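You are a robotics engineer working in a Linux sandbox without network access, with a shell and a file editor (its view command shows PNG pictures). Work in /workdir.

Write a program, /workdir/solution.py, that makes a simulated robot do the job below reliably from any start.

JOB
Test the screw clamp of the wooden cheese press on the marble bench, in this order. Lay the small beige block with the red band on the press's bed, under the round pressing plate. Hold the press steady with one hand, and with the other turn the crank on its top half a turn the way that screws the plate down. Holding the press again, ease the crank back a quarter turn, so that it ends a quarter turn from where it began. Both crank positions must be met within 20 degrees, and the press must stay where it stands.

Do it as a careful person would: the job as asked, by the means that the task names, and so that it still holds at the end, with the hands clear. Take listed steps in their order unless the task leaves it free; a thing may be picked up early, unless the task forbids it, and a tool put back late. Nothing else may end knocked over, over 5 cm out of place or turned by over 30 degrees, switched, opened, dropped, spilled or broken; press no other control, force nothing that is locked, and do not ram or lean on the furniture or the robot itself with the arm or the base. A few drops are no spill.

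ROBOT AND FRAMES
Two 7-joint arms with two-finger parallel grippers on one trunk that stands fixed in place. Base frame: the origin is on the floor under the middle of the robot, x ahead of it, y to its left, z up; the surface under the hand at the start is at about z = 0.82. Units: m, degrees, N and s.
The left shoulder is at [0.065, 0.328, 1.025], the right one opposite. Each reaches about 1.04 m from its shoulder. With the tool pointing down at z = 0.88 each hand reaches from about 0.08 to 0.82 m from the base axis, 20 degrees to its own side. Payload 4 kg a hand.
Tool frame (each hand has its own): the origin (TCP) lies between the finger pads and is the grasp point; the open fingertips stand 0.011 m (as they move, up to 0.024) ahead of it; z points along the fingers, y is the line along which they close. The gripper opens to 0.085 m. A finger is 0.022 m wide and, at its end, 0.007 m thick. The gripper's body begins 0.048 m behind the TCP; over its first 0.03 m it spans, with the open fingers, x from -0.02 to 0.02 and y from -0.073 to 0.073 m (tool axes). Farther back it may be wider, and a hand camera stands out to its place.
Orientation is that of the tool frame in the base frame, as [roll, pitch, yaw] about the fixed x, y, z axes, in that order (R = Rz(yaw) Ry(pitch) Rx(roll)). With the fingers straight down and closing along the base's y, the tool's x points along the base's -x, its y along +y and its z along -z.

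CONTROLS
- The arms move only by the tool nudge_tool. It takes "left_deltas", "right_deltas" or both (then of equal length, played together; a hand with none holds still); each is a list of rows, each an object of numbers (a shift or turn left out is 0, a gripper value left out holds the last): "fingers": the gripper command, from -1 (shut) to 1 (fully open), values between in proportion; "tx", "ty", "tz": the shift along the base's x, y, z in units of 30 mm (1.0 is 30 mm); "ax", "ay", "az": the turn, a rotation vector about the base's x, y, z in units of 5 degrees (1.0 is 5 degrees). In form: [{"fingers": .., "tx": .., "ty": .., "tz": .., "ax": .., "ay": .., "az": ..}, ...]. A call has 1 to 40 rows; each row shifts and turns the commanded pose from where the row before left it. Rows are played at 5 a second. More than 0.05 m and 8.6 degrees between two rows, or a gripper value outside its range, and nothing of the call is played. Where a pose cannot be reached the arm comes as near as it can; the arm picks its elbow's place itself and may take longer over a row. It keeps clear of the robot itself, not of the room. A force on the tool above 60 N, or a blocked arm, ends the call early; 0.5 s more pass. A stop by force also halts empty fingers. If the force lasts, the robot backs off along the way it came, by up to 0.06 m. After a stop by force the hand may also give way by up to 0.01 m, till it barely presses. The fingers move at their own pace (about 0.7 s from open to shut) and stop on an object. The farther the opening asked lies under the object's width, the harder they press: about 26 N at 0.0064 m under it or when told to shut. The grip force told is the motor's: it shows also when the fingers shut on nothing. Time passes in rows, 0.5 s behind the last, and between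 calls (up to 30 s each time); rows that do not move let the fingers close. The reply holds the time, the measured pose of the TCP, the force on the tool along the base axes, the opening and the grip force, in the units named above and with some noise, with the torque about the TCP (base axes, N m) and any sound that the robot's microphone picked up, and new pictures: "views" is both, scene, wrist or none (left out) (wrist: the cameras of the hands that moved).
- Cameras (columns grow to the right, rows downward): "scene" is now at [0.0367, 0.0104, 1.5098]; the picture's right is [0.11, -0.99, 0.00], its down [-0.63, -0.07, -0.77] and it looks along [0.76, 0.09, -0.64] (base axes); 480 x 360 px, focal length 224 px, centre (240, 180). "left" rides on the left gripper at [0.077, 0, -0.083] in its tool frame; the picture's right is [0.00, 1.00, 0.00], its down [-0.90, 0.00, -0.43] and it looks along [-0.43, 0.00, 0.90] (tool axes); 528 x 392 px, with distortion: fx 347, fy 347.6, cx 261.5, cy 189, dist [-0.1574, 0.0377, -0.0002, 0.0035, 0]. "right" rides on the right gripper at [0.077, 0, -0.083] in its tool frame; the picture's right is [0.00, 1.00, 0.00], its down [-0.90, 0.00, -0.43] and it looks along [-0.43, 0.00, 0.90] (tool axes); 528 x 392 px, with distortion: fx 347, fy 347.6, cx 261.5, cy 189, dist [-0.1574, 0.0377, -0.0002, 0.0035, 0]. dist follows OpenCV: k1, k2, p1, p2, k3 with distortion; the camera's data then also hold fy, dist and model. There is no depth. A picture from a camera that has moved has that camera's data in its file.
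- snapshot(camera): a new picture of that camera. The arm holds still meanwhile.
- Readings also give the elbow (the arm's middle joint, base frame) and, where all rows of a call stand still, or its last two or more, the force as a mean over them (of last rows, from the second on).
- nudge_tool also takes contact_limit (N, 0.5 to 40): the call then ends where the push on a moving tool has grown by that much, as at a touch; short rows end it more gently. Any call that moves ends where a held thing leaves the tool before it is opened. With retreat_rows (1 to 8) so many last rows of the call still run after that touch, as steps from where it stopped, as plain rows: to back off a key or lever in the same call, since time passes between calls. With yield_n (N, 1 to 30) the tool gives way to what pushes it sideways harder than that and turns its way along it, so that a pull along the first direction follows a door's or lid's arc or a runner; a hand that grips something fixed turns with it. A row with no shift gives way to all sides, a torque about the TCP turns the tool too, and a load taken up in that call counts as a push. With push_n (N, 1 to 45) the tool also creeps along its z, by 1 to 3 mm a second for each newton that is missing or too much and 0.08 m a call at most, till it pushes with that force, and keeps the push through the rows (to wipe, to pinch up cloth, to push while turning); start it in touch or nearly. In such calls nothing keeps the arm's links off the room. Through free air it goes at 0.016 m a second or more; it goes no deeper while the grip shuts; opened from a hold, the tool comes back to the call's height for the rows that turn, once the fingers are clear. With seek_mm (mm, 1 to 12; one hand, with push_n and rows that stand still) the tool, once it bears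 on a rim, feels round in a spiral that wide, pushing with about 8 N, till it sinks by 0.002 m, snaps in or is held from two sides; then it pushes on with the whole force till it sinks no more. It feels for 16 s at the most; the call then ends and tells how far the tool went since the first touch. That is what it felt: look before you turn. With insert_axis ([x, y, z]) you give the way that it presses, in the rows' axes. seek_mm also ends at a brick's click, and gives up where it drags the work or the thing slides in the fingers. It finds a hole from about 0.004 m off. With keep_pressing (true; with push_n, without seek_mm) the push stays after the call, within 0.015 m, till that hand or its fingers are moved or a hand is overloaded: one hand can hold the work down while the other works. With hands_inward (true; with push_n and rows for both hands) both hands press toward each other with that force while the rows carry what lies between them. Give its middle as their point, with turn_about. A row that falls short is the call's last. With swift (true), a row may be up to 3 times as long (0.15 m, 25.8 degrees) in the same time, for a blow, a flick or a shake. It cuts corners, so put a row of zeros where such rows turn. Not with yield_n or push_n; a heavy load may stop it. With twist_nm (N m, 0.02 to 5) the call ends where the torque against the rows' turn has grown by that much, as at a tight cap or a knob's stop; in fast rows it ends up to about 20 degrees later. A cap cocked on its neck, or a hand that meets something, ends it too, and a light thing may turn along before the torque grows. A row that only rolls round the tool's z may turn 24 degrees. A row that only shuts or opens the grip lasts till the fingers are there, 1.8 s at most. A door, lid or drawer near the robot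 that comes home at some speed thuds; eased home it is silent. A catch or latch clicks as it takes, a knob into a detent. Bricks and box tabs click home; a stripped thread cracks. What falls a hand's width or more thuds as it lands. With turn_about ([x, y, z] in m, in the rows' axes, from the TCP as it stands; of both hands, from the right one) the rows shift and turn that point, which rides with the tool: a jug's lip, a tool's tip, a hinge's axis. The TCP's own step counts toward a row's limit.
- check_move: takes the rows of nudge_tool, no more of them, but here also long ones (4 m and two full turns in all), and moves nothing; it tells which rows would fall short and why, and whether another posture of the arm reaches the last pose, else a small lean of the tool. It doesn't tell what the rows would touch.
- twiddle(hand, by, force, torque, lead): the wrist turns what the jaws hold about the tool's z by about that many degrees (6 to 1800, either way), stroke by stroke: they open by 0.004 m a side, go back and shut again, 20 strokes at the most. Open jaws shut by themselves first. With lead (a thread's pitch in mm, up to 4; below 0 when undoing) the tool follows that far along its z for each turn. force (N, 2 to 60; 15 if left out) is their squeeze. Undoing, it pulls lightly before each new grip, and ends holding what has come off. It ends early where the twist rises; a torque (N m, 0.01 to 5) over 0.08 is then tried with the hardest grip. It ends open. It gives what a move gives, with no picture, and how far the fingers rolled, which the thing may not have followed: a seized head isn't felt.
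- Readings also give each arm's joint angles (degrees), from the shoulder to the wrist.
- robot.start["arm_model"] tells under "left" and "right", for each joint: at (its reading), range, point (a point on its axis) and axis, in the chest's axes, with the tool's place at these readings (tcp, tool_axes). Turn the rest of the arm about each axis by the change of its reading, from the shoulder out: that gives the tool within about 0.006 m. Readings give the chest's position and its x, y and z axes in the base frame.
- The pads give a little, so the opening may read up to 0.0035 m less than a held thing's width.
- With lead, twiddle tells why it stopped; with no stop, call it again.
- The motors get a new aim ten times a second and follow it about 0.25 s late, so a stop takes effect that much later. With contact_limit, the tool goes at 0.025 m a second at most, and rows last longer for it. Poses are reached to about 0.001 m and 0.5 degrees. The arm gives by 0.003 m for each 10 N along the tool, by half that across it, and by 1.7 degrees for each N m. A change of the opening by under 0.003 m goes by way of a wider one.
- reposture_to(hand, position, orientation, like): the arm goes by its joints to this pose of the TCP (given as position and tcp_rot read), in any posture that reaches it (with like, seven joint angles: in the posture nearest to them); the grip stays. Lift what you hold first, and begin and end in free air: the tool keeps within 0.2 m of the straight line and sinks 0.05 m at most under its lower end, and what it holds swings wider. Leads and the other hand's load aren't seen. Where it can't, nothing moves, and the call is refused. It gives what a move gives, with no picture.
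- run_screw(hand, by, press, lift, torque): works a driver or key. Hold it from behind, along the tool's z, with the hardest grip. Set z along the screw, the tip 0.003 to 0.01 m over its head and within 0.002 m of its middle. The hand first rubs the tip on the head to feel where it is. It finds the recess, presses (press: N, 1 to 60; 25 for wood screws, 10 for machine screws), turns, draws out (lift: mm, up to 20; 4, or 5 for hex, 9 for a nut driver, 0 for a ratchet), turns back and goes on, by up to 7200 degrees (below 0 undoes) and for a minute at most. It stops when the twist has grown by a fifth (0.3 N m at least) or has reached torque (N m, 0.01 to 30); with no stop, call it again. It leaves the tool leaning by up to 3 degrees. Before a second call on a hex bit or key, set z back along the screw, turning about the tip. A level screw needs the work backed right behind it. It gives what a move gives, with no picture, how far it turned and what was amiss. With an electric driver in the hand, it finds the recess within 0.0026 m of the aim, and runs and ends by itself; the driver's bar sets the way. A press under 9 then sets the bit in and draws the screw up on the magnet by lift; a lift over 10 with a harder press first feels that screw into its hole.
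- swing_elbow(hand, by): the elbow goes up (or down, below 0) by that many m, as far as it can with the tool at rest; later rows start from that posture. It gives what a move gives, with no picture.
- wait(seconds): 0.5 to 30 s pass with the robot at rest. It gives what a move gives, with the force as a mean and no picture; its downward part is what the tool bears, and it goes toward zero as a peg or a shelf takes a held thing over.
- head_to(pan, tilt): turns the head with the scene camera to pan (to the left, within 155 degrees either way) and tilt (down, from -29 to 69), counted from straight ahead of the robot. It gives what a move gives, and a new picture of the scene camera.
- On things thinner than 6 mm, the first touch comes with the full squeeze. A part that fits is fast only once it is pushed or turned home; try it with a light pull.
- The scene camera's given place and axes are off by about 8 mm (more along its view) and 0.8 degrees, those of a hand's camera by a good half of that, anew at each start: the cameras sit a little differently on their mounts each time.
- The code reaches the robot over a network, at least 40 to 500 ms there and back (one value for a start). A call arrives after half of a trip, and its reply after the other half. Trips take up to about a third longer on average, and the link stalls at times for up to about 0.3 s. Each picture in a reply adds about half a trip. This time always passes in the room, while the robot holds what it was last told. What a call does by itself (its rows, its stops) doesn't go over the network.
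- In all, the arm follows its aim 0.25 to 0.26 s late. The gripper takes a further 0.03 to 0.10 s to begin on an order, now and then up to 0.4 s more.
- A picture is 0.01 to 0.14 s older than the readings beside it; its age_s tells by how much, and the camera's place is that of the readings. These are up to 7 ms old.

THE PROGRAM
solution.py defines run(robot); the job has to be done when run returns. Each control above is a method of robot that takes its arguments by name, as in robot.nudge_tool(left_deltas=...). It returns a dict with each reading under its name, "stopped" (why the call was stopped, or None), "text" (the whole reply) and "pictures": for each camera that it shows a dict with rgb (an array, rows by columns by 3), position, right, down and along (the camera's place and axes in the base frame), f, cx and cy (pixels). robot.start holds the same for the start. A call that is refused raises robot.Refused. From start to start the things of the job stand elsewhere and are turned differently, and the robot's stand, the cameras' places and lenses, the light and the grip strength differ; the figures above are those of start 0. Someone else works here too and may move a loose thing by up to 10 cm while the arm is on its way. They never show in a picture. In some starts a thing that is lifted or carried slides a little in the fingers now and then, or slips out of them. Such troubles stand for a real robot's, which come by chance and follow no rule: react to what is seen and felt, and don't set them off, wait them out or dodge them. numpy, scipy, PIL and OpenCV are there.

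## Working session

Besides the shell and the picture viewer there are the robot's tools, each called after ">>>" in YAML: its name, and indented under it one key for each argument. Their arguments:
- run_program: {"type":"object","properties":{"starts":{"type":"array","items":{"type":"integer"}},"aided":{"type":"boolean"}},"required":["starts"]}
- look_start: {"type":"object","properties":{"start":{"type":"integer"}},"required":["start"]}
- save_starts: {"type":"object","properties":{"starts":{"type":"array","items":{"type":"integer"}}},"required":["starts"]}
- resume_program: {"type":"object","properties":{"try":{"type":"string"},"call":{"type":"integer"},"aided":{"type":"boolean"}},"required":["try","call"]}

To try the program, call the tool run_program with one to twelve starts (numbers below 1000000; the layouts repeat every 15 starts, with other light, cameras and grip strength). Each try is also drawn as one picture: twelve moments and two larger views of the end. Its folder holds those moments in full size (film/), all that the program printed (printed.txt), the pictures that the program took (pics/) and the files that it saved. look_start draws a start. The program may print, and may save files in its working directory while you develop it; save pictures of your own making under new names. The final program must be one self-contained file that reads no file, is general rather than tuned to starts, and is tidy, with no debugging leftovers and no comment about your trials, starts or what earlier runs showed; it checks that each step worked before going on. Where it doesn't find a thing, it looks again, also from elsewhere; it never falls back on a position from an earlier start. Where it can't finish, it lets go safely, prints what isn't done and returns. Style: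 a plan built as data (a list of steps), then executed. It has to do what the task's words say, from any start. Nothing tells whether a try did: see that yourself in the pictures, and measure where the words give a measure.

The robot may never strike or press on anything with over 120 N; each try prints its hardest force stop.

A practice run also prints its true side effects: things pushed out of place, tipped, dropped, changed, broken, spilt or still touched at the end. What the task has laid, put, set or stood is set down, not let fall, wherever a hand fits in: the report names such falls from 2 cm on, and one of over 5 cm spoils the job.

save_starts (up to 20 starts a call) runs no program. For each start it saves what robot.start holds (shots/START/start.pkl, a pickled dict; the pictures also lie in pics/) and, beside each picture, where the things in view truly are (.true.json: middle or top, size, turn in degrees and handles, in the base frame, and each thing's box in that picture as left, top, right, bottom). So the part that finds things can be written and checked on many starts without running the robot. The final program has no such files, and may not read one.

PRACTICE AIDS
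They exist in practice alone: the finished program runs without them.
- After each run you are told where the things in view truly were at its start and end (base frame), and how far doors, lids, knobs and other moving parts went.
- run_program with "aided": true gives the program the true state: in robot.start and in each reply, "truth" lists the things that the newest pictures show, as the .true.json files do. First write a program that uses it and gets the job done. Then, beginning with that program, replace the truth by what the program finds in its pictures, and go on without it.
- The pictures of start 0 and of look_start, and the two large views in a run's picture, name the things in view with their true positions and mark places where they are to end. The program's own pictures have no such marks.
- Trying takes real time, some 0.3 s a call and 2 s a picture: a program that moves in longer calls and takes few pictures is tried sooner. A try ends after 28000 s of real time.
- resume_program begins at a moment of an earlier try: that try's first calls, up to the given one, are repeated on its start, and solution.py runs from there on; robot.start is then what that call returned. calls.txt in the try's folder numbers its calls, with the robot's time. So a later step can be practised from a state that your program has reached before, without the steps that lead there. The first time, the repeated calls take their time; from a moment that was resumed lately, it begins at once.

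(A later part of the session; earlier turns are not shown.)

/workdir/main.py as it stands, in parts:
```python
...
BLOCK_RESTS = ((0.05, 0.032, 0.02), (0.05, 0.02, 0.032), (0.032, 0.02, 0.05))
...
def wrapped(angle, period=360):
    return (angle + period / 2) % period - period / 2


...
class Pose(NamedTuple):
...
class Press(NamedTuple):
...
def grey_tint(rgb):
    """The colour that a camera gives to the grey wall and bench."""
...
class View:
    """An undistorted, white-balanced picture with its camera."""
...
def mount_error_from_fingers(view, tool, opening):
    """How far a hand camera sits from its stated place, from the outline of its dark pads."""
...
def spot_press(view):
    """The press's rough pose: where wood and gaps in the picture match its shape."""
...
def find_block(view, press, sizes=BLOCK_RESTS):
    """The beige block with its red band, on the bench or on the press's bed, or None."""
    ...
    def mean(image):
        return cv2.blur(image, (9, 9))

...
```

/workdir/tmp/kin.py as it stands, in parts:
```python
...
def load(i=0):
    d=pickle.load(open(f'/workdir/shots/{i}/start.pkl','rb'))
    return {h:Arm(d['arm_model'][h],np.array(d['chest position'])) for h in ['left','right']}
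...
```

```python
            if hand.move(arc[0].back(0.05)) and hand.move(arc[0], guard=3) and hand.close_on(KNOB_DIAMETER, 0.004):
                hand.holding = "crank"
                hand.move(*arc[1:], guard=25)
                reached = -90 - bearing((0, 0), self.press.local(hand.pose.point))
                middle = (self.press.crank + self.crank_zero + turned) / 2
                self.press = self.press._replace(crank=middle + wrapped(reached - middle))
            self.let_go(hand)
        raise Unfinished(f"the crank stands at {self.press.crank - self.crank_zero:.0f} degrees")

    def let_go(self, hand):
        """Gives up what the hand holds, a block by setting it down, and backs away."""
        if hand.holding == "block":
            self.set_down(hand, hand.pose.point[2] - BENCH_Z)
        hand.set_fingers(0.065, 0.065)
        hand.holding = None
        if not hand.move(hand.pose.back(0.05), guard=8):
            raise Unfinished(f"the {hand.name} hand is caught")
        hand.move(hand.pose.back(0.1))

    def release_press(self):
        self.let_go(self.holder)

    def check_plate_sank(self):
        hand = self.holder
        before = self.press.plate_drop
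        self.measure_press(hand.look(), self.press, 0)
        print(f"plate {before:.4f} -> {self.press.plate_drop:.4f}")

    def clear_hands(self):
        for hand in (self.holder, self.cranker):
            self.rest(hand)

    def give_up(self):
        """Lets go of everything, the press last."""
        for hand in sorted(self.hands, key=lambda hand: hand.holding == "press"):
            if hand.holding:
                try:
                    self.let_go(hand)
                except (Unfinished, self.link.robot.Refused) as trouble:
                    print(f"While letting go: {trouble}.")


class Step(NamedTuple):
    name: str
    action: callable
    arguments: tuple = ()


PLAN = [
    Step("find the press", Job.find_press),
    Step("lay the block under the plate", Job.lay_block),
    Step("hold the press", Job.hold_press),
    Step("turn the crank half a turn down", Job.turn_crank, (180,)),
    Step("let go of the press", Job.release_press),
    Step("see that the plate sank", Job.check_plate_sank),
    Step("hold the press again", Job.hold_press),
    Step("ease the crank back a quarter turn", Job.turn_crank, (90,)),
    Step("let go of the press again", Job.release_press),
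    Step("take the hands clear", Job.clear_hands),
]


def run(robot):
    job = Job(robot)
    for index, step in enumerate(PLAN):
        try:
            step.action(job, *step.arguments)
        except (Unfinished, robot.Refused) as trouble:
            job.give_up()
            print(f"Stopped: {trouble}. Not done: {'; '.join(step.name for step in PLAN[index:])}.")
            return
        print(f"Done: {step.name}.")
```

```text
Existing file was successfully overwritten at /workdir/solution.py
```

```bash
cd /workdir; cp solution.py main.py; cat > tmp/tp.py <<'E'
import sys,pickle,json,time;sys.path.insert(0,'.')
from main import *
np.set_printoptions(precision=1,suppress=True,linewidth=200)
ME=[]
for i in map(int,sys.argv[1:]):
    d=pickle.load(open(f'shots/{i}/start.pkl','rb'));T=json.load(open(f'shots/{i}/pics/000_scene.true.json'))['things']
    g=lambda n:[t for t in T if t['name']==n][0]
    P=np.array(g('cheese press')['centre'])+[.018,0,0];B=g('guava paste block')
    pic=d['pictures']['scene'];v=View(pic,grey_tint(pic['rgb']));t=time.time();p=spot_press(v);t1=time.time()-t
    s=f'{i} press '+(f'{(np.array(p[:2])-P[:2])*1000} {p.heading}' if p else 'NONE')
    tp=Press(P[0],P[1],0);t=time.time();b=find_block(v,tp,BLOCK_RESTS[:1]);s+=f' t{t1:.1f} {time.time()-t:.1f}'
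    fb=lambda b:(f'{(b.foot[:2]-B["centre"][:2])*1000} {wrapped(b.yaw-B["yaw"],180):.0f} {b.size[2]}' if b else 'NONE')
    s+=' blk '+fb(b)
    for h in ('left','right'):
        pic=d['pictures'][h];tint=grey_tint(pic['rgb']);tool=Pose(np.array(d[h+'_position']),Rotation.from_euler('xyz',d[h+'_tcp_rot'],degrees=True).as_matrix())
        e=mount_error_from_fingers(View(pic,tint),tool,.085)
        s+=f' | {h} '+('NONE' if e is None else str(e*1000))
        if e is not None:
            ME.append(e)
            if h=='left': s+=' '+fb(find_block(View(pic,tint,e),tp))
    print(s)
print(np.mean(ME,0)*1000,np.std(ME,0)*1000)
E
python3 tmp/tp.py $(seq 0 19)
```

```text
0 press [30. 10.] 0 t0.1 0.1 blk [15.5  9.7] -4 0.02 | left [ 1.2 -2.8  1.7] [-2.2  4.1] -1 0.02 | right [ 1.7  2.2 -5.7]
1 press [10.  0.] 0 t0.1 0.0 blk NONE | left [-0.2  2.8  7.5] [-1.1  3.6] -2 0.02 | right [  0.2   1.4 -10.6]
2 press [ 30. -10.] 0 t0.1 0.0 blk NONE | left [ 2.8 -2.1  8. ] NONE | right [ 1.3  2.7 -5.1]
3 press [20.  0.] 0 t0.1 0.0 blk NONE | left [-1.8 -0.5  1.2] [ 2.1 -0.7] 1 0.02 | right [-4.   4.2  3. ]
4 press [10. 10.] 0 t0.1 0.0 blk NONE | left [2.3 0.7 4.6] [1.  1.1] 2 0.02 | right [ 2.8 -1.9  3.5]
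5 press [10.  0.] 0 t0.1 0.1 blk NONE | left [ 2.1  6.7 -0.3] [-4.6  2.3] -2 0.02 | right [-0.7 -2.4  3.5]
6 press [ 0. 10.] 0 t0.1 0.0 blk NONE | left [-1.   3.3  6.9] [1.  2.8] -2 0.02 | right [-1.   0.  -2.3]
7 press [10.  0.] 0 t0.1 0.0 blk NONE | left [-0.7 -2.9  9.5] NONE | right [ 2.  -4.   0.1]
8 press [10. 10.] 0 t0.1 0.0 blk NONE | left [-0.6 -0.5  0.7] NONE | right [-3.   0.3  3.3]
9 press [30. 10.] 0 t0.1 0.0 blk NONE | left [-1.7 -3.3  6.4] NONE | right [-0.4 -1.1  7.2]
10 press [20. 10.] 0 t0.1 0.0 blk NONE | left [-6.4  3.4 -1.9] [0.8 1.9] 0 0.02 | right [-2.4 -4.7 -1.4]
11 press [10.  0.] 0 t0.1 0.1 blk [-1.   0.9] -3 0.02 | left [-1.1  3.1  9.8] [0.3 1.3] -1 0.02 | right [ 1.7 -3.3  9.5]
12 press [40.  0.] 0 t0.1 0.0 blk NONE | left [-3.2  0.3  0.4] [ 2.2 -0.7] -3 0.02 | right [ -3.7  -0.7 -12. ]
13 press [ 0. 10.] 0 t0.1 0.1 blk [-13.2   5.2] -1 0.02 | left [0.3 1.1 1.3] [ 2.3 -1.4] -2 0.02 | right [-0.6 -4.   1.1]
14 press [10.  0.] 0 t0.1 0.0 blk NONE | left [-0.3 -4.   1.5] NONE | right [ 5.7 -0.6 -1.2]
15 press [10.  0.] 0 t0.1 0.1 blk [-8.9 -5.1] 0 0.02 | left [ 6.9  5.  12.8] [-0.6  0.6] 0 0.02 | right [-0.2  1.3 -1.7]
16 press [ 10. -10.] 0 t0.1 0.0 blk NONE | left [-7.3 -0.1 -3. ] [1.6 2.2] -1 0.02 | right [-1.9  7.4  2.2]
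17 press [20.  0.] 0 t0.1 0.0 blk NONE | left [ 3.7  0.2 -7.6] NONE | right [ -1.4  -2.  -13.9]
18 press [20. 10.] 0 t0.1 0.0 blk NONE | left [ 1.7 -5.5  0.2] [0.3 1.1] 0 0.02 | right [ 2.7 -0.5  5.8]
19 press [20.  0.] 0 t0.1 0.1 blk NONE | left [0.6 2.7 7.9] [-2.3 -1.4] -1 0.02 | right [-0.6  1.7  2.2]
[-0.1  0.1  1.4] [2.8 3.  5.9]
```

```bash
cd /workdir; wc -l solution.py; cat solution.py | sed -n 1,520p
```

```text
1058 solution.py
"""Test the screw clamp of the cheese press.

The banded block is laid under the pressing plate. Then one hand holds a post of
the press while the other turns the crank half a turn down, and, after a new
hold, a quarter turn back. The steps are listed in PLAN at the end of the file.

Lengths are in metres and angles in degrees, in the robot's base frame.
"""
import itertools
from typing import NamedTuple

import cv2
import numpy as np
from scipy.ndimage import map_coordinates
from scipy.optimize import least_squares, minimize
from scipy.spatial import cKDTree
from scipy.spatial.transform import Rotation

UP = np.array([0.0, 0.0, 1.0])
BENCH_Z = 0.82

# The press, measured (back, left, up) from the point of the bench under its screw.
BED_TOP, BED_DEPTH, BED_WIDTH = 0.115, 0.09, 0.13
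POST_OFFSET, POST_DIAMETER, POST_GRIP_HEIGHT = 0.115, 0.022, 0.19
CRANK_RADIUS, KNOB_DIAMETER, KNOB_GRIP_HEIGHT = 0.09, 0.029, 0.388
KNOB_PROFILE = ((0.0095, 0.357), (0.0142, 0.391), (0.0105, 0.411))
PLATE_PROFILE = ((0.0455, 0.1995), (0.0455, 0.214))
LANDING = (-0.058, 0.062)  # free spot on the bed's front, beside the plate

# The block's length, width and height: lying flat, on its side and on its end.
BLOCK_RESTS = ((0.05, 0.032, 0.02), (0.05, 0.02, 0.032), (0.032, 0.02, 0.05))
BLOCK_ROUNDING = 0.003

# The hand, in its tool frame.
FULL_OPENING, FINGER_REACH, FINGER_HALF_WIDTH = 0.085, 0.024, 0.011
CAMERA_PLACE = np.array([0.077, 0.0, -0.083])
UNDER_PLATE_DIP = 30  # the hand fits between bed and plate at this dip

BLOCK_TOLERANCE = 0.012
CRANK_TOLERANCE = 6
TRIES = 4


class Unfinished(Exception):
    """A step could not be brought about."""


# ---------------------------------------------------------------- geometry

def heading_vector(angle):
    return np.array([np.cos(np.radians(angle)), np.sin(np.radians(angle)), 0.0])


def bearing(origin, target):
    return np.degrees(np.arctan2(target[1] - origin[1], target[0] - origin[0]))


def wrapped(angle, period=360):
    return (angle + period / 2) % period - period / 2


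def level_axes(angle):
    return np.column_stack([heading_vector(angle), heading_vector(angle + 90), UP])


def grid(*ranges):
    return np.stack(np.meshgrid(*ranges, indexing="ij"), -1).reshape(-1, len(ranges))


def lathed(centre, profile):
    """Vertices of an upright round solid with the given (radius, height) profile."""
    ring = np.array([heading_vector(a) for a in range(0, 360, 12)])
    return np.vstack([centre + radius * ring + height * UP for radius, height in profile])


class Pose(NamedTuple):
    point: np.ndarray
    axes: np.ndarray

    @staticmethod
    def aimed(point, azimuth, dip):
        """Fingers towards azimuth and dip below the level, closing level, camera on top."""
        ahead, (cos, sin, _) = heading_vector(azimuth), heading_vector(dip)
        x, z = sin * ahead + cos * UP, cos * ahead - sin * UP
        return Pose(np.asarray(point, float), np.column_stack([x, np.cross(z, x), z]))

    def shifted(self, shift):
        return Pose(self.point + shift, self.axes)

    def back(self, distance):
        return self.shifted(-distance * self.axes[:, 2])

    def up(self, distance):
        return self.shifted(distance * UP)

    def turn_to(self, other):
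        return Rotation.from_matrix(other.axes @ self.axes.T).as_rotvec()


def subdivide(route, stride=0.02, turn=5):
    """The poses that follow route[0] along the route, in short even steps."""
    poses = []
    for a, b in zip(route, route[1:]):
        shift, spin = b.point - a.point, a.turn_to(b)
        steps = 1 + int(max(np.linalg.norm(shift) / stride, np.degrees(np.linalg.norm(spin)) / turn))
        poses += [Pose(a.point + t * shift, Rotation.from_rotvec(t * spin).as_matrix() @ a.axes)
                  for t in np.arange(1, steps + 1) / steps]
    return poses


class Press(NamedTuple):
    x: float
    y: float
    heading: float  # from its front to its back
    crank: float = 0.0  # clockwise seen from above, from its right-hand side
    plate_drop: float = 0.0

    def place(self, local):
        return np.asarray(local) @ level_axes(self.heading).T + [self.x, self.y, BENCH_Z]

    def local(self, point):
        return (np.asarray(point) - [self.x, self.y, BENCH_Z]) @ level_axes(self.heading)

    def knob_offset(self):
        return CRANK_RADIUS * heading_vector(-90 - self.crank)

    def distance_to(self, other):
        return np.hypot(self.x - other.x, self.y - other.y)

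    def is_over_bed(self, point):
        back, left, _ = self.local(point)
        return abs(back) < BED_DEPTH and abs(left) < BED_WIDTH

    def wooden_parts(self):
        """Vertices of bed, legs, beam, plate and, last, the crank's knob."""
        depth = (-0.0895, 0.0895)
        parts = [grid(depth, (-0.1293, 0.1293), (0.0905, 0.114)),
                 grid(depth, (0.106, 0.1293), (0, 0.0905)),
                 grid(depth, (-0.106, -0.1293), (0, 0.0905)),
                 grid((-0.0243, 0.0243), (-0.1343, 0.1343), (0.3005, 0.329)),
                 lathed(-self.plate_drop * UP, PLATE_PROFILE),
                 lathed(self.knob_offset(), KNOB_PROFILE)]
        return [self.place(part) for part in parts]

    def cloud(self):
        """Points on all of the press, for keeping clear of it."""
        def span(low, high):
            return np.linspace(low, high, 2 + int((high - low) / 0.012))

        def rod(centre, radius, low, high):
            return lathed(np.array(centre), [(radius, z) for z in span(low, high)])

        depth = span(-BED_DEPTH, BED_DEPTH)
        return self.place(np.vstack([
            grid(depth, span(-BED_WIDTH, BED_WIDTH), (0.09, BED_TOP)),
            grid(depth, (-BED_WIDTH, -0.105, 0.105, BED_WIDTH), span(0, 0.09)),
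            grid(span(-0.125, -BED_DEPTH), span(-0.016, 0.016), (0.1,)),
            grid(span(-0.025, 0.025), span(-0.135, 0.135), span(0.3, 0.33)),
            rod((0, POST_OFFSET, 0), POST_DIAMETER / 2, BED_TOP, 0.3),
            rod((0, -POST_OFFSET, 0), POST_DIAMETER / 2, BED_TOP, 0.3),
            rod((0, 0, -self.plate_drop), 0.046, 0.199, 0.215),
            rod((0, 0, 0), 0.02, 0.2, 0.35),
            rod(self.knob_offset(), KNOB_DIAMETER / 2, 0.35, 0.412)]))


class Block(NamedTuple):
    foot: np.ndarray  # the middle of its underside
    yaw: float = 0.0
    size: tuple = BLOCK_RESTS[0]

    @property
    def lies_flat(self):
        return self.size == BLOCK_RESTS[0]

    @property
    def on_bed(self):
        return self.foot[2] > BENCH_Z + BED_TOP / 2

    def corners(self, inset=0.0):
        half = np.array(self.size) / 2
        box = grid(*[(inset - h, h - inset) for h in half])
        return box @ level_axes(self.yaw).T + self.foot + half[2] * UP


# -------------------------------------------------------------- perception

def grey_tint(rgb):
    """The colour that a camera gives to the grey wall and bench."""
    pixels = rgb.reshape(-1, 3).astype(float)
    low, high = pixels.min(1), pixels.max(1)
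    grey = pixels[(high < 1.45 * low) & (low > 50) & (high < 250)]
    tint = np.median(grey if len(grey) else pixels + 1, axis=0)
    return tint / tint.mean()


class View:
    """An undistorted, white-balanced picture with its camera."""

    def __init__(self, picture, tint, mount_error=(0, 0, 0)):
        self.axes = np.column_stack([picture["right"], picture["down"], picture["along"]])
        self.origin = np.asarray(picture["position"]) + self.axes @ mount_error
        self.focal = np.array([picture["f"], picture.get("fy", picture["f"])])
        self.centre = np.array([picture["cx"], picture["cy"]]) - 0.5
        rgb = np.asarray(picture["rgb"], np.float32)
        if "dist" in picture:
            lens = np.diag([*self.focal, 1.0])
            lens[:2, 2] = self.centre
            rgb = cv2.undistort(rgb, lens, np.asarray(picture["dist"], float))
        red, green, blue = cv2.split(cv2.GaussianBlur(rgb, (0, 0), 0.6) / tint.astype(np.float32) + 2)
        self.light = (red + green + blue) / 3
        self.brown = red - blue
        reddish, yellowish = np.log(red / green), np.log(green / blue)
        self.saturation = reddish + yellowish
        self.wood = (reddish > 0.15) & (yellowish > 0.24) & (reddish - yellowish < 0.2)
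        self.beige = (yellowish > 0.16) & (reddish < 0.16) & (yellowish - reddish > 0.08) & (green > 35)
        self.red = (reddish > 0.22) & (reddish - yellowish > 0.12) & (red > 30)

    def pixels_of(self, seen):
        """Pixels of points that are given in the camera's own frame."""
        return self.centre + self.focal * seen[..., :2] / np.maximum(seen[..., 2:], 1e-3)

    def seen(self, points):
        return (points - self.origin) @ self.axes

    def project(self, points):
        return self.pixels_of(self.seen(points))

    def on_level(self, pixel, height):
        """Where the pixel's ray meets the level at that height, or None."""
        ray = self.axes @ [*((pixel - self.centre) / self.focal), 1]
        distance = (height - self.origin[2]) / ray[2] if ray[2] else -1
        return self.origin + distance * ray if distance > 0 else None


def sample(image, pixels, outside=np.nan):
    return map_coordinates(np.asarray(image, np.float32), [pixels[..., 1], pixels[..., 0]],
                           order=1, cval=outside)


def mount_error_from_fingers(view, tool, opening):
    """How far a hand camera sits from its stated place, from the outline of its dark pads."""
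    run = np.linspace(0, 1, 8)[:, None]
    tip = [0.007, 1, 0.011] + run * [-0.014, 0, 0]
    underside = [-0.011, 1, 0.005] + run * [0, 0, -0.022]
    edges, outward = [], []
    for side, edge in itertools.product((1, -1), (tip, underside)):
        edges.append(view.seen(tool.point + (edge * [1, side * opening / 2, 1]) @ tool.axes.T))
        across = np.diff(view.pixels_of(edges[-1][[0, -1]]), axis=0)[0, ::-1] * [1, -1]
        outward += [across / np.linalg.norm(across) * -side * np.sign(across[0])] * len(edge)
    edges, outward = np.vstack(edges), np.array(outward)

    def contrast(errors, gap):
        pixels = view.pixels_of(edges - errors[..., None, :])
        bright, dark = (sample(view.light, pixels + way * gap * outward) for way in (1, -1))
        return np.nan_to_num(np.tanh(3 * (bright - dark) / (bright + dark))).mean(-1)

    sideways = np.arange(-0.013, 0.0131, 0.001)
    errors = grid(sideways, sideways, 2 * sideways)
    rough = errors[contrast(errors, 3).argmax()]
    best = minimize(lambda error: -contrast(error, 1), rough, method="Nelder-Mead",
                    options={"initial_simplex": rough + 0.0006 * np.eye(4, 3), "xatol": 2e-5})
    return best.x if -best.fun > 0.2 else None


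def spot_press(view):
    """The press's rough pose: where wood and gaps in the picture match its shape."""
    across = np.linspace(-0.115, 0.115, 7)
    wood = [grid((-0.024,), across, (0.315,)),
            grid((-0.09, -0.05, 0.0), across * 0.85, (0.11,)),
            grid((-0.09,), (-0.118, 0.118), (0.02, 0.045, 0.07))]
    gaps = [grid((0,), (-0.17, 0.17), (0.315, 0.26)),
            grid((0.03,), across[3:], (0.36,)),
            grid((0,), (-0.08, 0.08), (0.255, 0.235)),
            grid((-0.09, -0.04), (-0.165, 0.165), (0.11,)),
            grid((-0.115,), across, (0,))]
    mask = cv2.GaussianBlur(view.wood.astype(np.float32), (0, 0), 1.5)
    places = grid(np.arange(0.4, 1.2, 0.01), np.arange(-0.7, 0.7, 0.01), (BENCH_Z,))
    places = places[sample(mask, view.project(places + 0.315 * UP), 0) > 0.3]
    best_score, best = 0.45, None
    for heading in range(-60, 61, 10) if len(places) else ():
        def shares(groups, unseen):
            return np.array([sample(mask, view.project(places[:, None] + g @ level_axes(heading).T),
                                    unseen).mean(1) for g in groups])
        scores = shares(wood, 0).mean(0) - 1.5 * shares(gaps, 0.3).mean(0)
        if scores.max() > best_score:
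            best_score, best = scores.max(), Press(*places[scores.argmax(), :2], heading)
    return best


def spot_crank(view, press, angles):
    """The crank angle at which the knob covers most wood that the press's body doesn't explain."""
    def painted(parts):
        image = np.zeros(view.wood.shape, np.uint8)
        for part in parts:
            cv2.fillConvexPoly(image, cv2.convexHull(view.project(part).round().astype(np.int32)), 1)
        return image

    body = cv2.dilate(painted(press.wooden_parts()[:-1]), np.ones((3, 3)))
    evidence = np.where(view.wood, 1.0 - body, -1.0)
    scores = [(evidence * painted(press._replace(crank=a).wooden_parts()[-1:])).sum() for a in angles]
    return float(angles[np.argmax(scores)]) if max(scores) > 0 else None


def outline_matches(view, parts, reach):
    """Pairs the outline of convex parts with edges from wood to grey, up to reach pixels away.

    Gives the weights of the vertices for each outline point, its normal, the edge's
    pixel and the index of its part.
    """
    pixels = view.project(np.vstack(parts))
    weights, normals, owners, first = [], [], [], 0
    for index, part in enumerate(parts):
        hull = first + cv2.convexHull(pixels[first:first + len(part)].astype(np.float32),
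                                      returnPoints=False).ravel()
        first += len(part)
        for a, b in zip(hull, np.roll(hull, -1)):
            edge = pixels[b] - pixels[a]
            length = np.linalg.norm(edge)
            count = min(int(length / 4) + 1, 150)
            for t in (np.arange(count) + 0.5) / count:
                weights.append(np.bincount([a, b], [1 - t, t], len(pixels)))
                normals.append(np.array([edge[1], -edge[0]]) / max(length, 1e-9))
                owners.append(index)
    weights, normals, owners = np.array(weights), np.array(normals), np.array(owners)
    offsets = np.arange(-reach - 2, reach + 2.1, 0.5)
    lines = (weights @ pixels)[:, None] + offsets[:, None] * normals[:, None]
    saturation, brown = sample(view.saturation, lines), sample(view.brown, lines)
    fall = np.nan_to_num(brown[:, :-2] - brown[:, 2:])
    fall[:, :2] = fall[:, -2:] = 0
    peak = fall.argmax(1)
    rows = np.arange(len(peak))
    is_edge = ((saturation[rows, np.maximum(peak - 3, 0)] > 0.4)
               & (saturation[rows, np.minimum(peak + 5, len(offsets) - 1)] < 0.3))
    near = np.maximum(fall, 1e-6) * (abs(np.arange(fall.shape[1]) - peak[:, None]) <= 3)
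    edges = weights @ pixels + ((near @ offsets[1:-1]) / near.sum(1))[:, None] * normals
    return weights[is_edge], normals[is_edge], edges[is_edge], owners[is_edge]


def fit_press(view, guess, reaches=(14, 8, 4, 3)):
    """Fits the press's outline to the picture. Gives the pose, or None, and whether the knob was seen.

    The camera may also tilt a little about the fingers, on which it was aligned.
    """
    spread = np.array([0.02, 0.02, 5, 15, 0.005, 0.008, 0.008, 0.008])
    pivot = np.array([0, 0, 0.11])
    start, change = np.array([*guess, 0, 0, 0]), np.zeros(8)

    def vertex_pixels(change):
        values = start + change * spread
        seen = view.seen(np.vstack(Press(*values[:5]).wooden_parts()))
        return view.pixels_of(Rotation.from_rotvec(values[5:]).apply(seen - pivot) + pivot)

    for reach in reaches:
        press = Press(*(start + change * spread)[:5])
        weights, normals, edges, owners = outline_matches(view, press.wooden_parts(), reach)
        if len(edges) < 30:
            return None, False
        fit = least_squares(lambda c: np.r_[((weights @ vertex_pixels(c) - edges) * normals).sum(1), c],
                            change, loss="soft_l1" if reach > 8 else "cauchy", f_scale=0.3 * reach)
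        change = fit.x
    agree = abs(fit.fun[:len(edges)]) < 1.2
    if agree.sum() < 30 or agree.mean() < 0.6:
        return None, False
    return Press(*(start + change * spread)[:5]), (agree & (owners == owners.max())).sum() >= 8 and owners.max() == 5


def fit_block(view, outline, foot, sizes):
    """The block near foot whose silhouette matches the outline best, and the misfit in metres."""
    directions = np.array([heading_vector(a)[:2] for a in range(0, 360, 15)]).T
    extents = (outline @ directions).max(0) + 0.3
    scale = view.focal[0] / view.seen(foot)[2]

    def misfit(values, size):
        block = Block(foot + [values[0], values[1], 0], values[2], size)
        model = (view.project(block.corners(BLOCK_ROUNDING)) @ directions).max(0)
        return (model - extents) / scale + BLOCK_ROUNDING

    fits = [(least_squares(misfit, [0, 0, yaw], x_scale=[0.01, 0.01, 20], args=(size,)), size)
            for size in sizes for yaw in (20, 80, 140)]
    fit, size = min(fits, key=lambda pair: pair[0].cost * (1 if pair[1] == BLOCK_RESTS[0] else 1.5))
    return Block(foot + [fit.x[0], fit.x[1], 0], fit.x[2], size), np.sqrt(np.mean(fit.fun ** 2))


def find_block(view, press, sizes=BLOCK_RESTS):
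    """The beige block with its red band, on the bench or on the press's bed, or None."""
    either = cv2.morphologyEx((view.beige | view.red).astype(np.uint8), cv2.MORPH_CLOSE, np.ones((5, 5)))
    rows, columns = np.indices(either.shape)
    count, bands, stats, middles = cv2.connectedComponentsWithStats(view.red.astype(np.uint8))
    best, best_misfit = None, 1.0
    for band in range(1, count):
        middle = view.on_level(middles[band], BENCH_Z + BED_TOP + 0.015)
        if middle is None or not press.is_over_bed(middle):
            middle = view.on_level(middles[band], BENCH_Z + 0.015)
        if middle is None or not (0.2 < middle[0] < press.x + 0.15 and abs(middle[1]) < 0.9):
            continue
        scale = view.focal[0] / view.seen(middle)[2]
        if not 3e-5 < stats[band, cv2.CC_STAT_AREA] / scale ** 2 < 8e-4:
            continue
        close = np.hypot(columns - middles[band][0], rows - middles[band][1]) < 0.037 * scale + 1
        labels = cv2.connectedComponents(either * close)[1]
        blob = (labels == labels[bands == band].max()) & (labels > 0)
        if (blob & view.beige).sum() < max(2e-4 * scale ** 2, 0.35 * blob.sum()):
            continue
        outline = cv2.convexHull(cv2.findNonZero(blob.astype(np.uint8)))[:, 0]
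        block, misfit = fit_block(view, outline, middle - 0.015 * UP, sizes)
        if misfit < min(best_misfit, 0.002 + 1 / scale):
            best, best_misfit = block, misfit
    return best


def standing_things(views, block):
    """Points on whatever else stands around the block: where all views show the same above the bench."""
    def mean(image):
        return cv2.blur(image, (9, 9))

    offsets = np.arange(-0.22, 0.22, 0.002)
    cells = (block.foot * [1, 1, 0] + grid(offsets, offsets, (BENCH_Z,))).reshape(len(offsets), -1, 3)
    heights = np.arange(0, 0.15, 0.005)
    agreement = []
    for height in heights:
        patches = [sample(view.light, view.project(cells + height * UP), 0) for view in views]
        in_all = cv2.erode(np.min(patches, axis=0), np.ones((11, 11))) > 0
        spreads = [np.sqrt(np.maximum(mean(p * p) - mean(p) ** 2, 0) + 4) for p in patches]
        agreement.append(in_all * np.min(
            [(mean(patches[i] * patches[j]) - mean(patches[i]) * mean(patches[j])) / (spreads[i] * spreads[j])
             for i, j in itertools.combinations(range(len(views)), 2)], axis=0))
    agreement = np.array(agreement)
    tops = heights[agreement.argmax(0)]
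    stands = (agreement.max(0) > np.maximum(0.85, agreement[:2].max(0) + 0.15)) & (tops > 0.02)
    stands &= (abs((cells - block.foot) @ level_axes(block.yaw))[..., :2]
               > np.array(block.size[:2]) / 2 + 0.012).any(-1)
    stands = cv2.morphologyEx(stands.astype(np.uint8), cv2.MORPH_OPEN, np.ones((3, 3))) > 0
    feet, tops = cells[::2, ::2][stands[::2, ::2]], tops[::2, ::2][stands[::2, ::2]]
    return np.vstack([feet + (tops * share)[:, None] * UP for share in np.linspace(0.2, 1, 7)])


# ------------------------------------------------------------------ motion

def hand_clearance(points, axes, obstacles, opening=FULL_OPENING, fingertips=True):
    """The hand's distance from a tree of obstacle points, for each of the given poses."""
    balls = [(0, 0, -0.125, 0.046), (0, 0, -0.17, 0.047), (0, 0, -0.22, 0.048), (0, 0, -0.29, 0.06),
             (0.08, 0, -0.097, 0.019), (-0.045, 0, -0.1, 0.026)]
    for side in (1, -1):
        pad = side * opening / 2
        balls += [(0.062, side * 0.025, -0.15, 0.022), (0, side * 0.035, -0.085, 0.024),
                  (0, side * 0.052, -0.06, 0.021), (0, pad + side * 0.012, -0.032, 0.018)]
        if fingertips:
            balls += [(0, pad + side * 0.006, -0.01, 0.012), (0, pad + side * 0.002, 0.01, 0.009)]
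    balls = np.array(balls)
    centres = points[..., None, :] + balls[:, :3] @ np.swapaxes(axes, -1, -2)
    return (obstacles.query(centres, distance_upper_bound=0.4)[0] - balls[:, 3]).min(-1)


class Arm:
    """Kinematics of one arm, for many postures (rows of joint angles in radians) at once."""

    def __init__(self, model, chest, chest_axes):
        self.zero = np.radians(model["at"])
        self.low, self.high = np.radians(model["range"]).T
        self.points = chest + np.array(model["point"]) @ chest_axes
        self.axes = np.array(model["axis"]) @ chest_axes
        self.tool = Pose(chest + np.array(model["tcp"]) @ chest_axes,
                         (np.array(model["tool_axes"]) @ chest_axes).T)
        self.shoulder = self.points[1]

    def frames(self, postures):
        """The tool's points and axes, and the joints' points and axes."""
        turn, shift = np.tile(np.eye(3), (len(postures), 1, 1)), np.zeros((len(postures), 3))
        points, axes = [], []
        for point, axis, angle in zip(self.points, self.axes, (postures - self.zero).T):
            points.append(turn @ point + shift)
            axes.append(turn @ axis)
            turn = turn @ Rotation.from_rotvec(np.outer(angle, axis)).as_matrix()
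            shift = points[-1] - turn @ point
        return turn @ self.tool.point + shift, turn @ self.tool.axes, np.stack(points, 1), np.stack(axes, 1)

    def skeleton(self, postures):
        """Points along the links, from the middle of the upper arm to the gripper's body."""
        tool, _, joints, _ = self.frames(postures)
        links = np.concatenate([joints[:, 2:], (joints[:, 6:] + tool[:, None]) / 2], 1)
        return np.concatenate([links, (links[:, 1:] + links[:, :-1]) / 2], 1)

    def solve(self, postures, pose, rounds):
        """Moves the postures to the pose by the least joint travel. Gives them and their errors."""
        for _ in range(rounds):
            tool, tool_axes, joints, axes = self.frames(postures)
            spin = Rotation.from_matrix(pose.axes @ tool_axes.transpose(0, 2, 1)).as_rotvec()
            error = np.hstack([pose.point - tool, 0.3 * spin])
            effect = np.concatenate([np.cross(axes, tool[:, None] - joints), 0.3 * axes], 2)
            step = effect @ np.linalg.solve(effect.transpose(0, 2, 1) @ effect + 1e-4 * np.eye(6),
                                            error[..., None])
            postures = np.clip(postures + np.clip(step[..., 0], -0.4, 0.4), self.low, self.high)
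        return postures, np.linalg.norm(error, axis=1)

    def postures_for(self, pose):
        """A spread of postures that reach the pose with the elbow high."""
        seeds = np.random.default_rng(0).uniform(self.low, self.high, (400, 7)) * [1, 0.5, 1, 1, 1, 0.7, 0.8]
        postures, errors = self.solve(seeds, pose, 30)
        elbows = self.frames(postures)[2][:, 3]
        return postures[(errors < 5e-4) & (elbows[:, 2] > self.shoulder[2] + 0.15)]

    def route_costs(self, postures, route, robot_body):
        """How awkward the route is from each posture; infinite where it cannot be followed."""
        travel, strain = np.zeros(len(postures)), np.zeros(len(postures))
        for pose in subdivide(route):
            after, errors = self.solve(postures, pose, 3)
            step = np.linalg.norm(after - postures, axis=1)
            postures, travel = after, travel + step
            skeleton = self.skeleton(postures)
            margins = np.array([
                (np.minimum(postures - self.low, self.high - postures).min(1) - 0.06) / 0.3,
                (postures[:, 3] - 0.3) / 0.3,
                (0.6 - step) / 0.4,
                (skeleton[:, 1, 2] - self.shoulder[2] - 0.12) / 0.1,
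                (robot_body.query(skeleton)[0].min(1) - 0.12) / 0.1,
                (0.003 - errors) / 0.002]).min(0)
            strain = np.maximum(strain, np.where(margins < 0, np.inf, 1 - margins))
        return travel + 8 * strain
```

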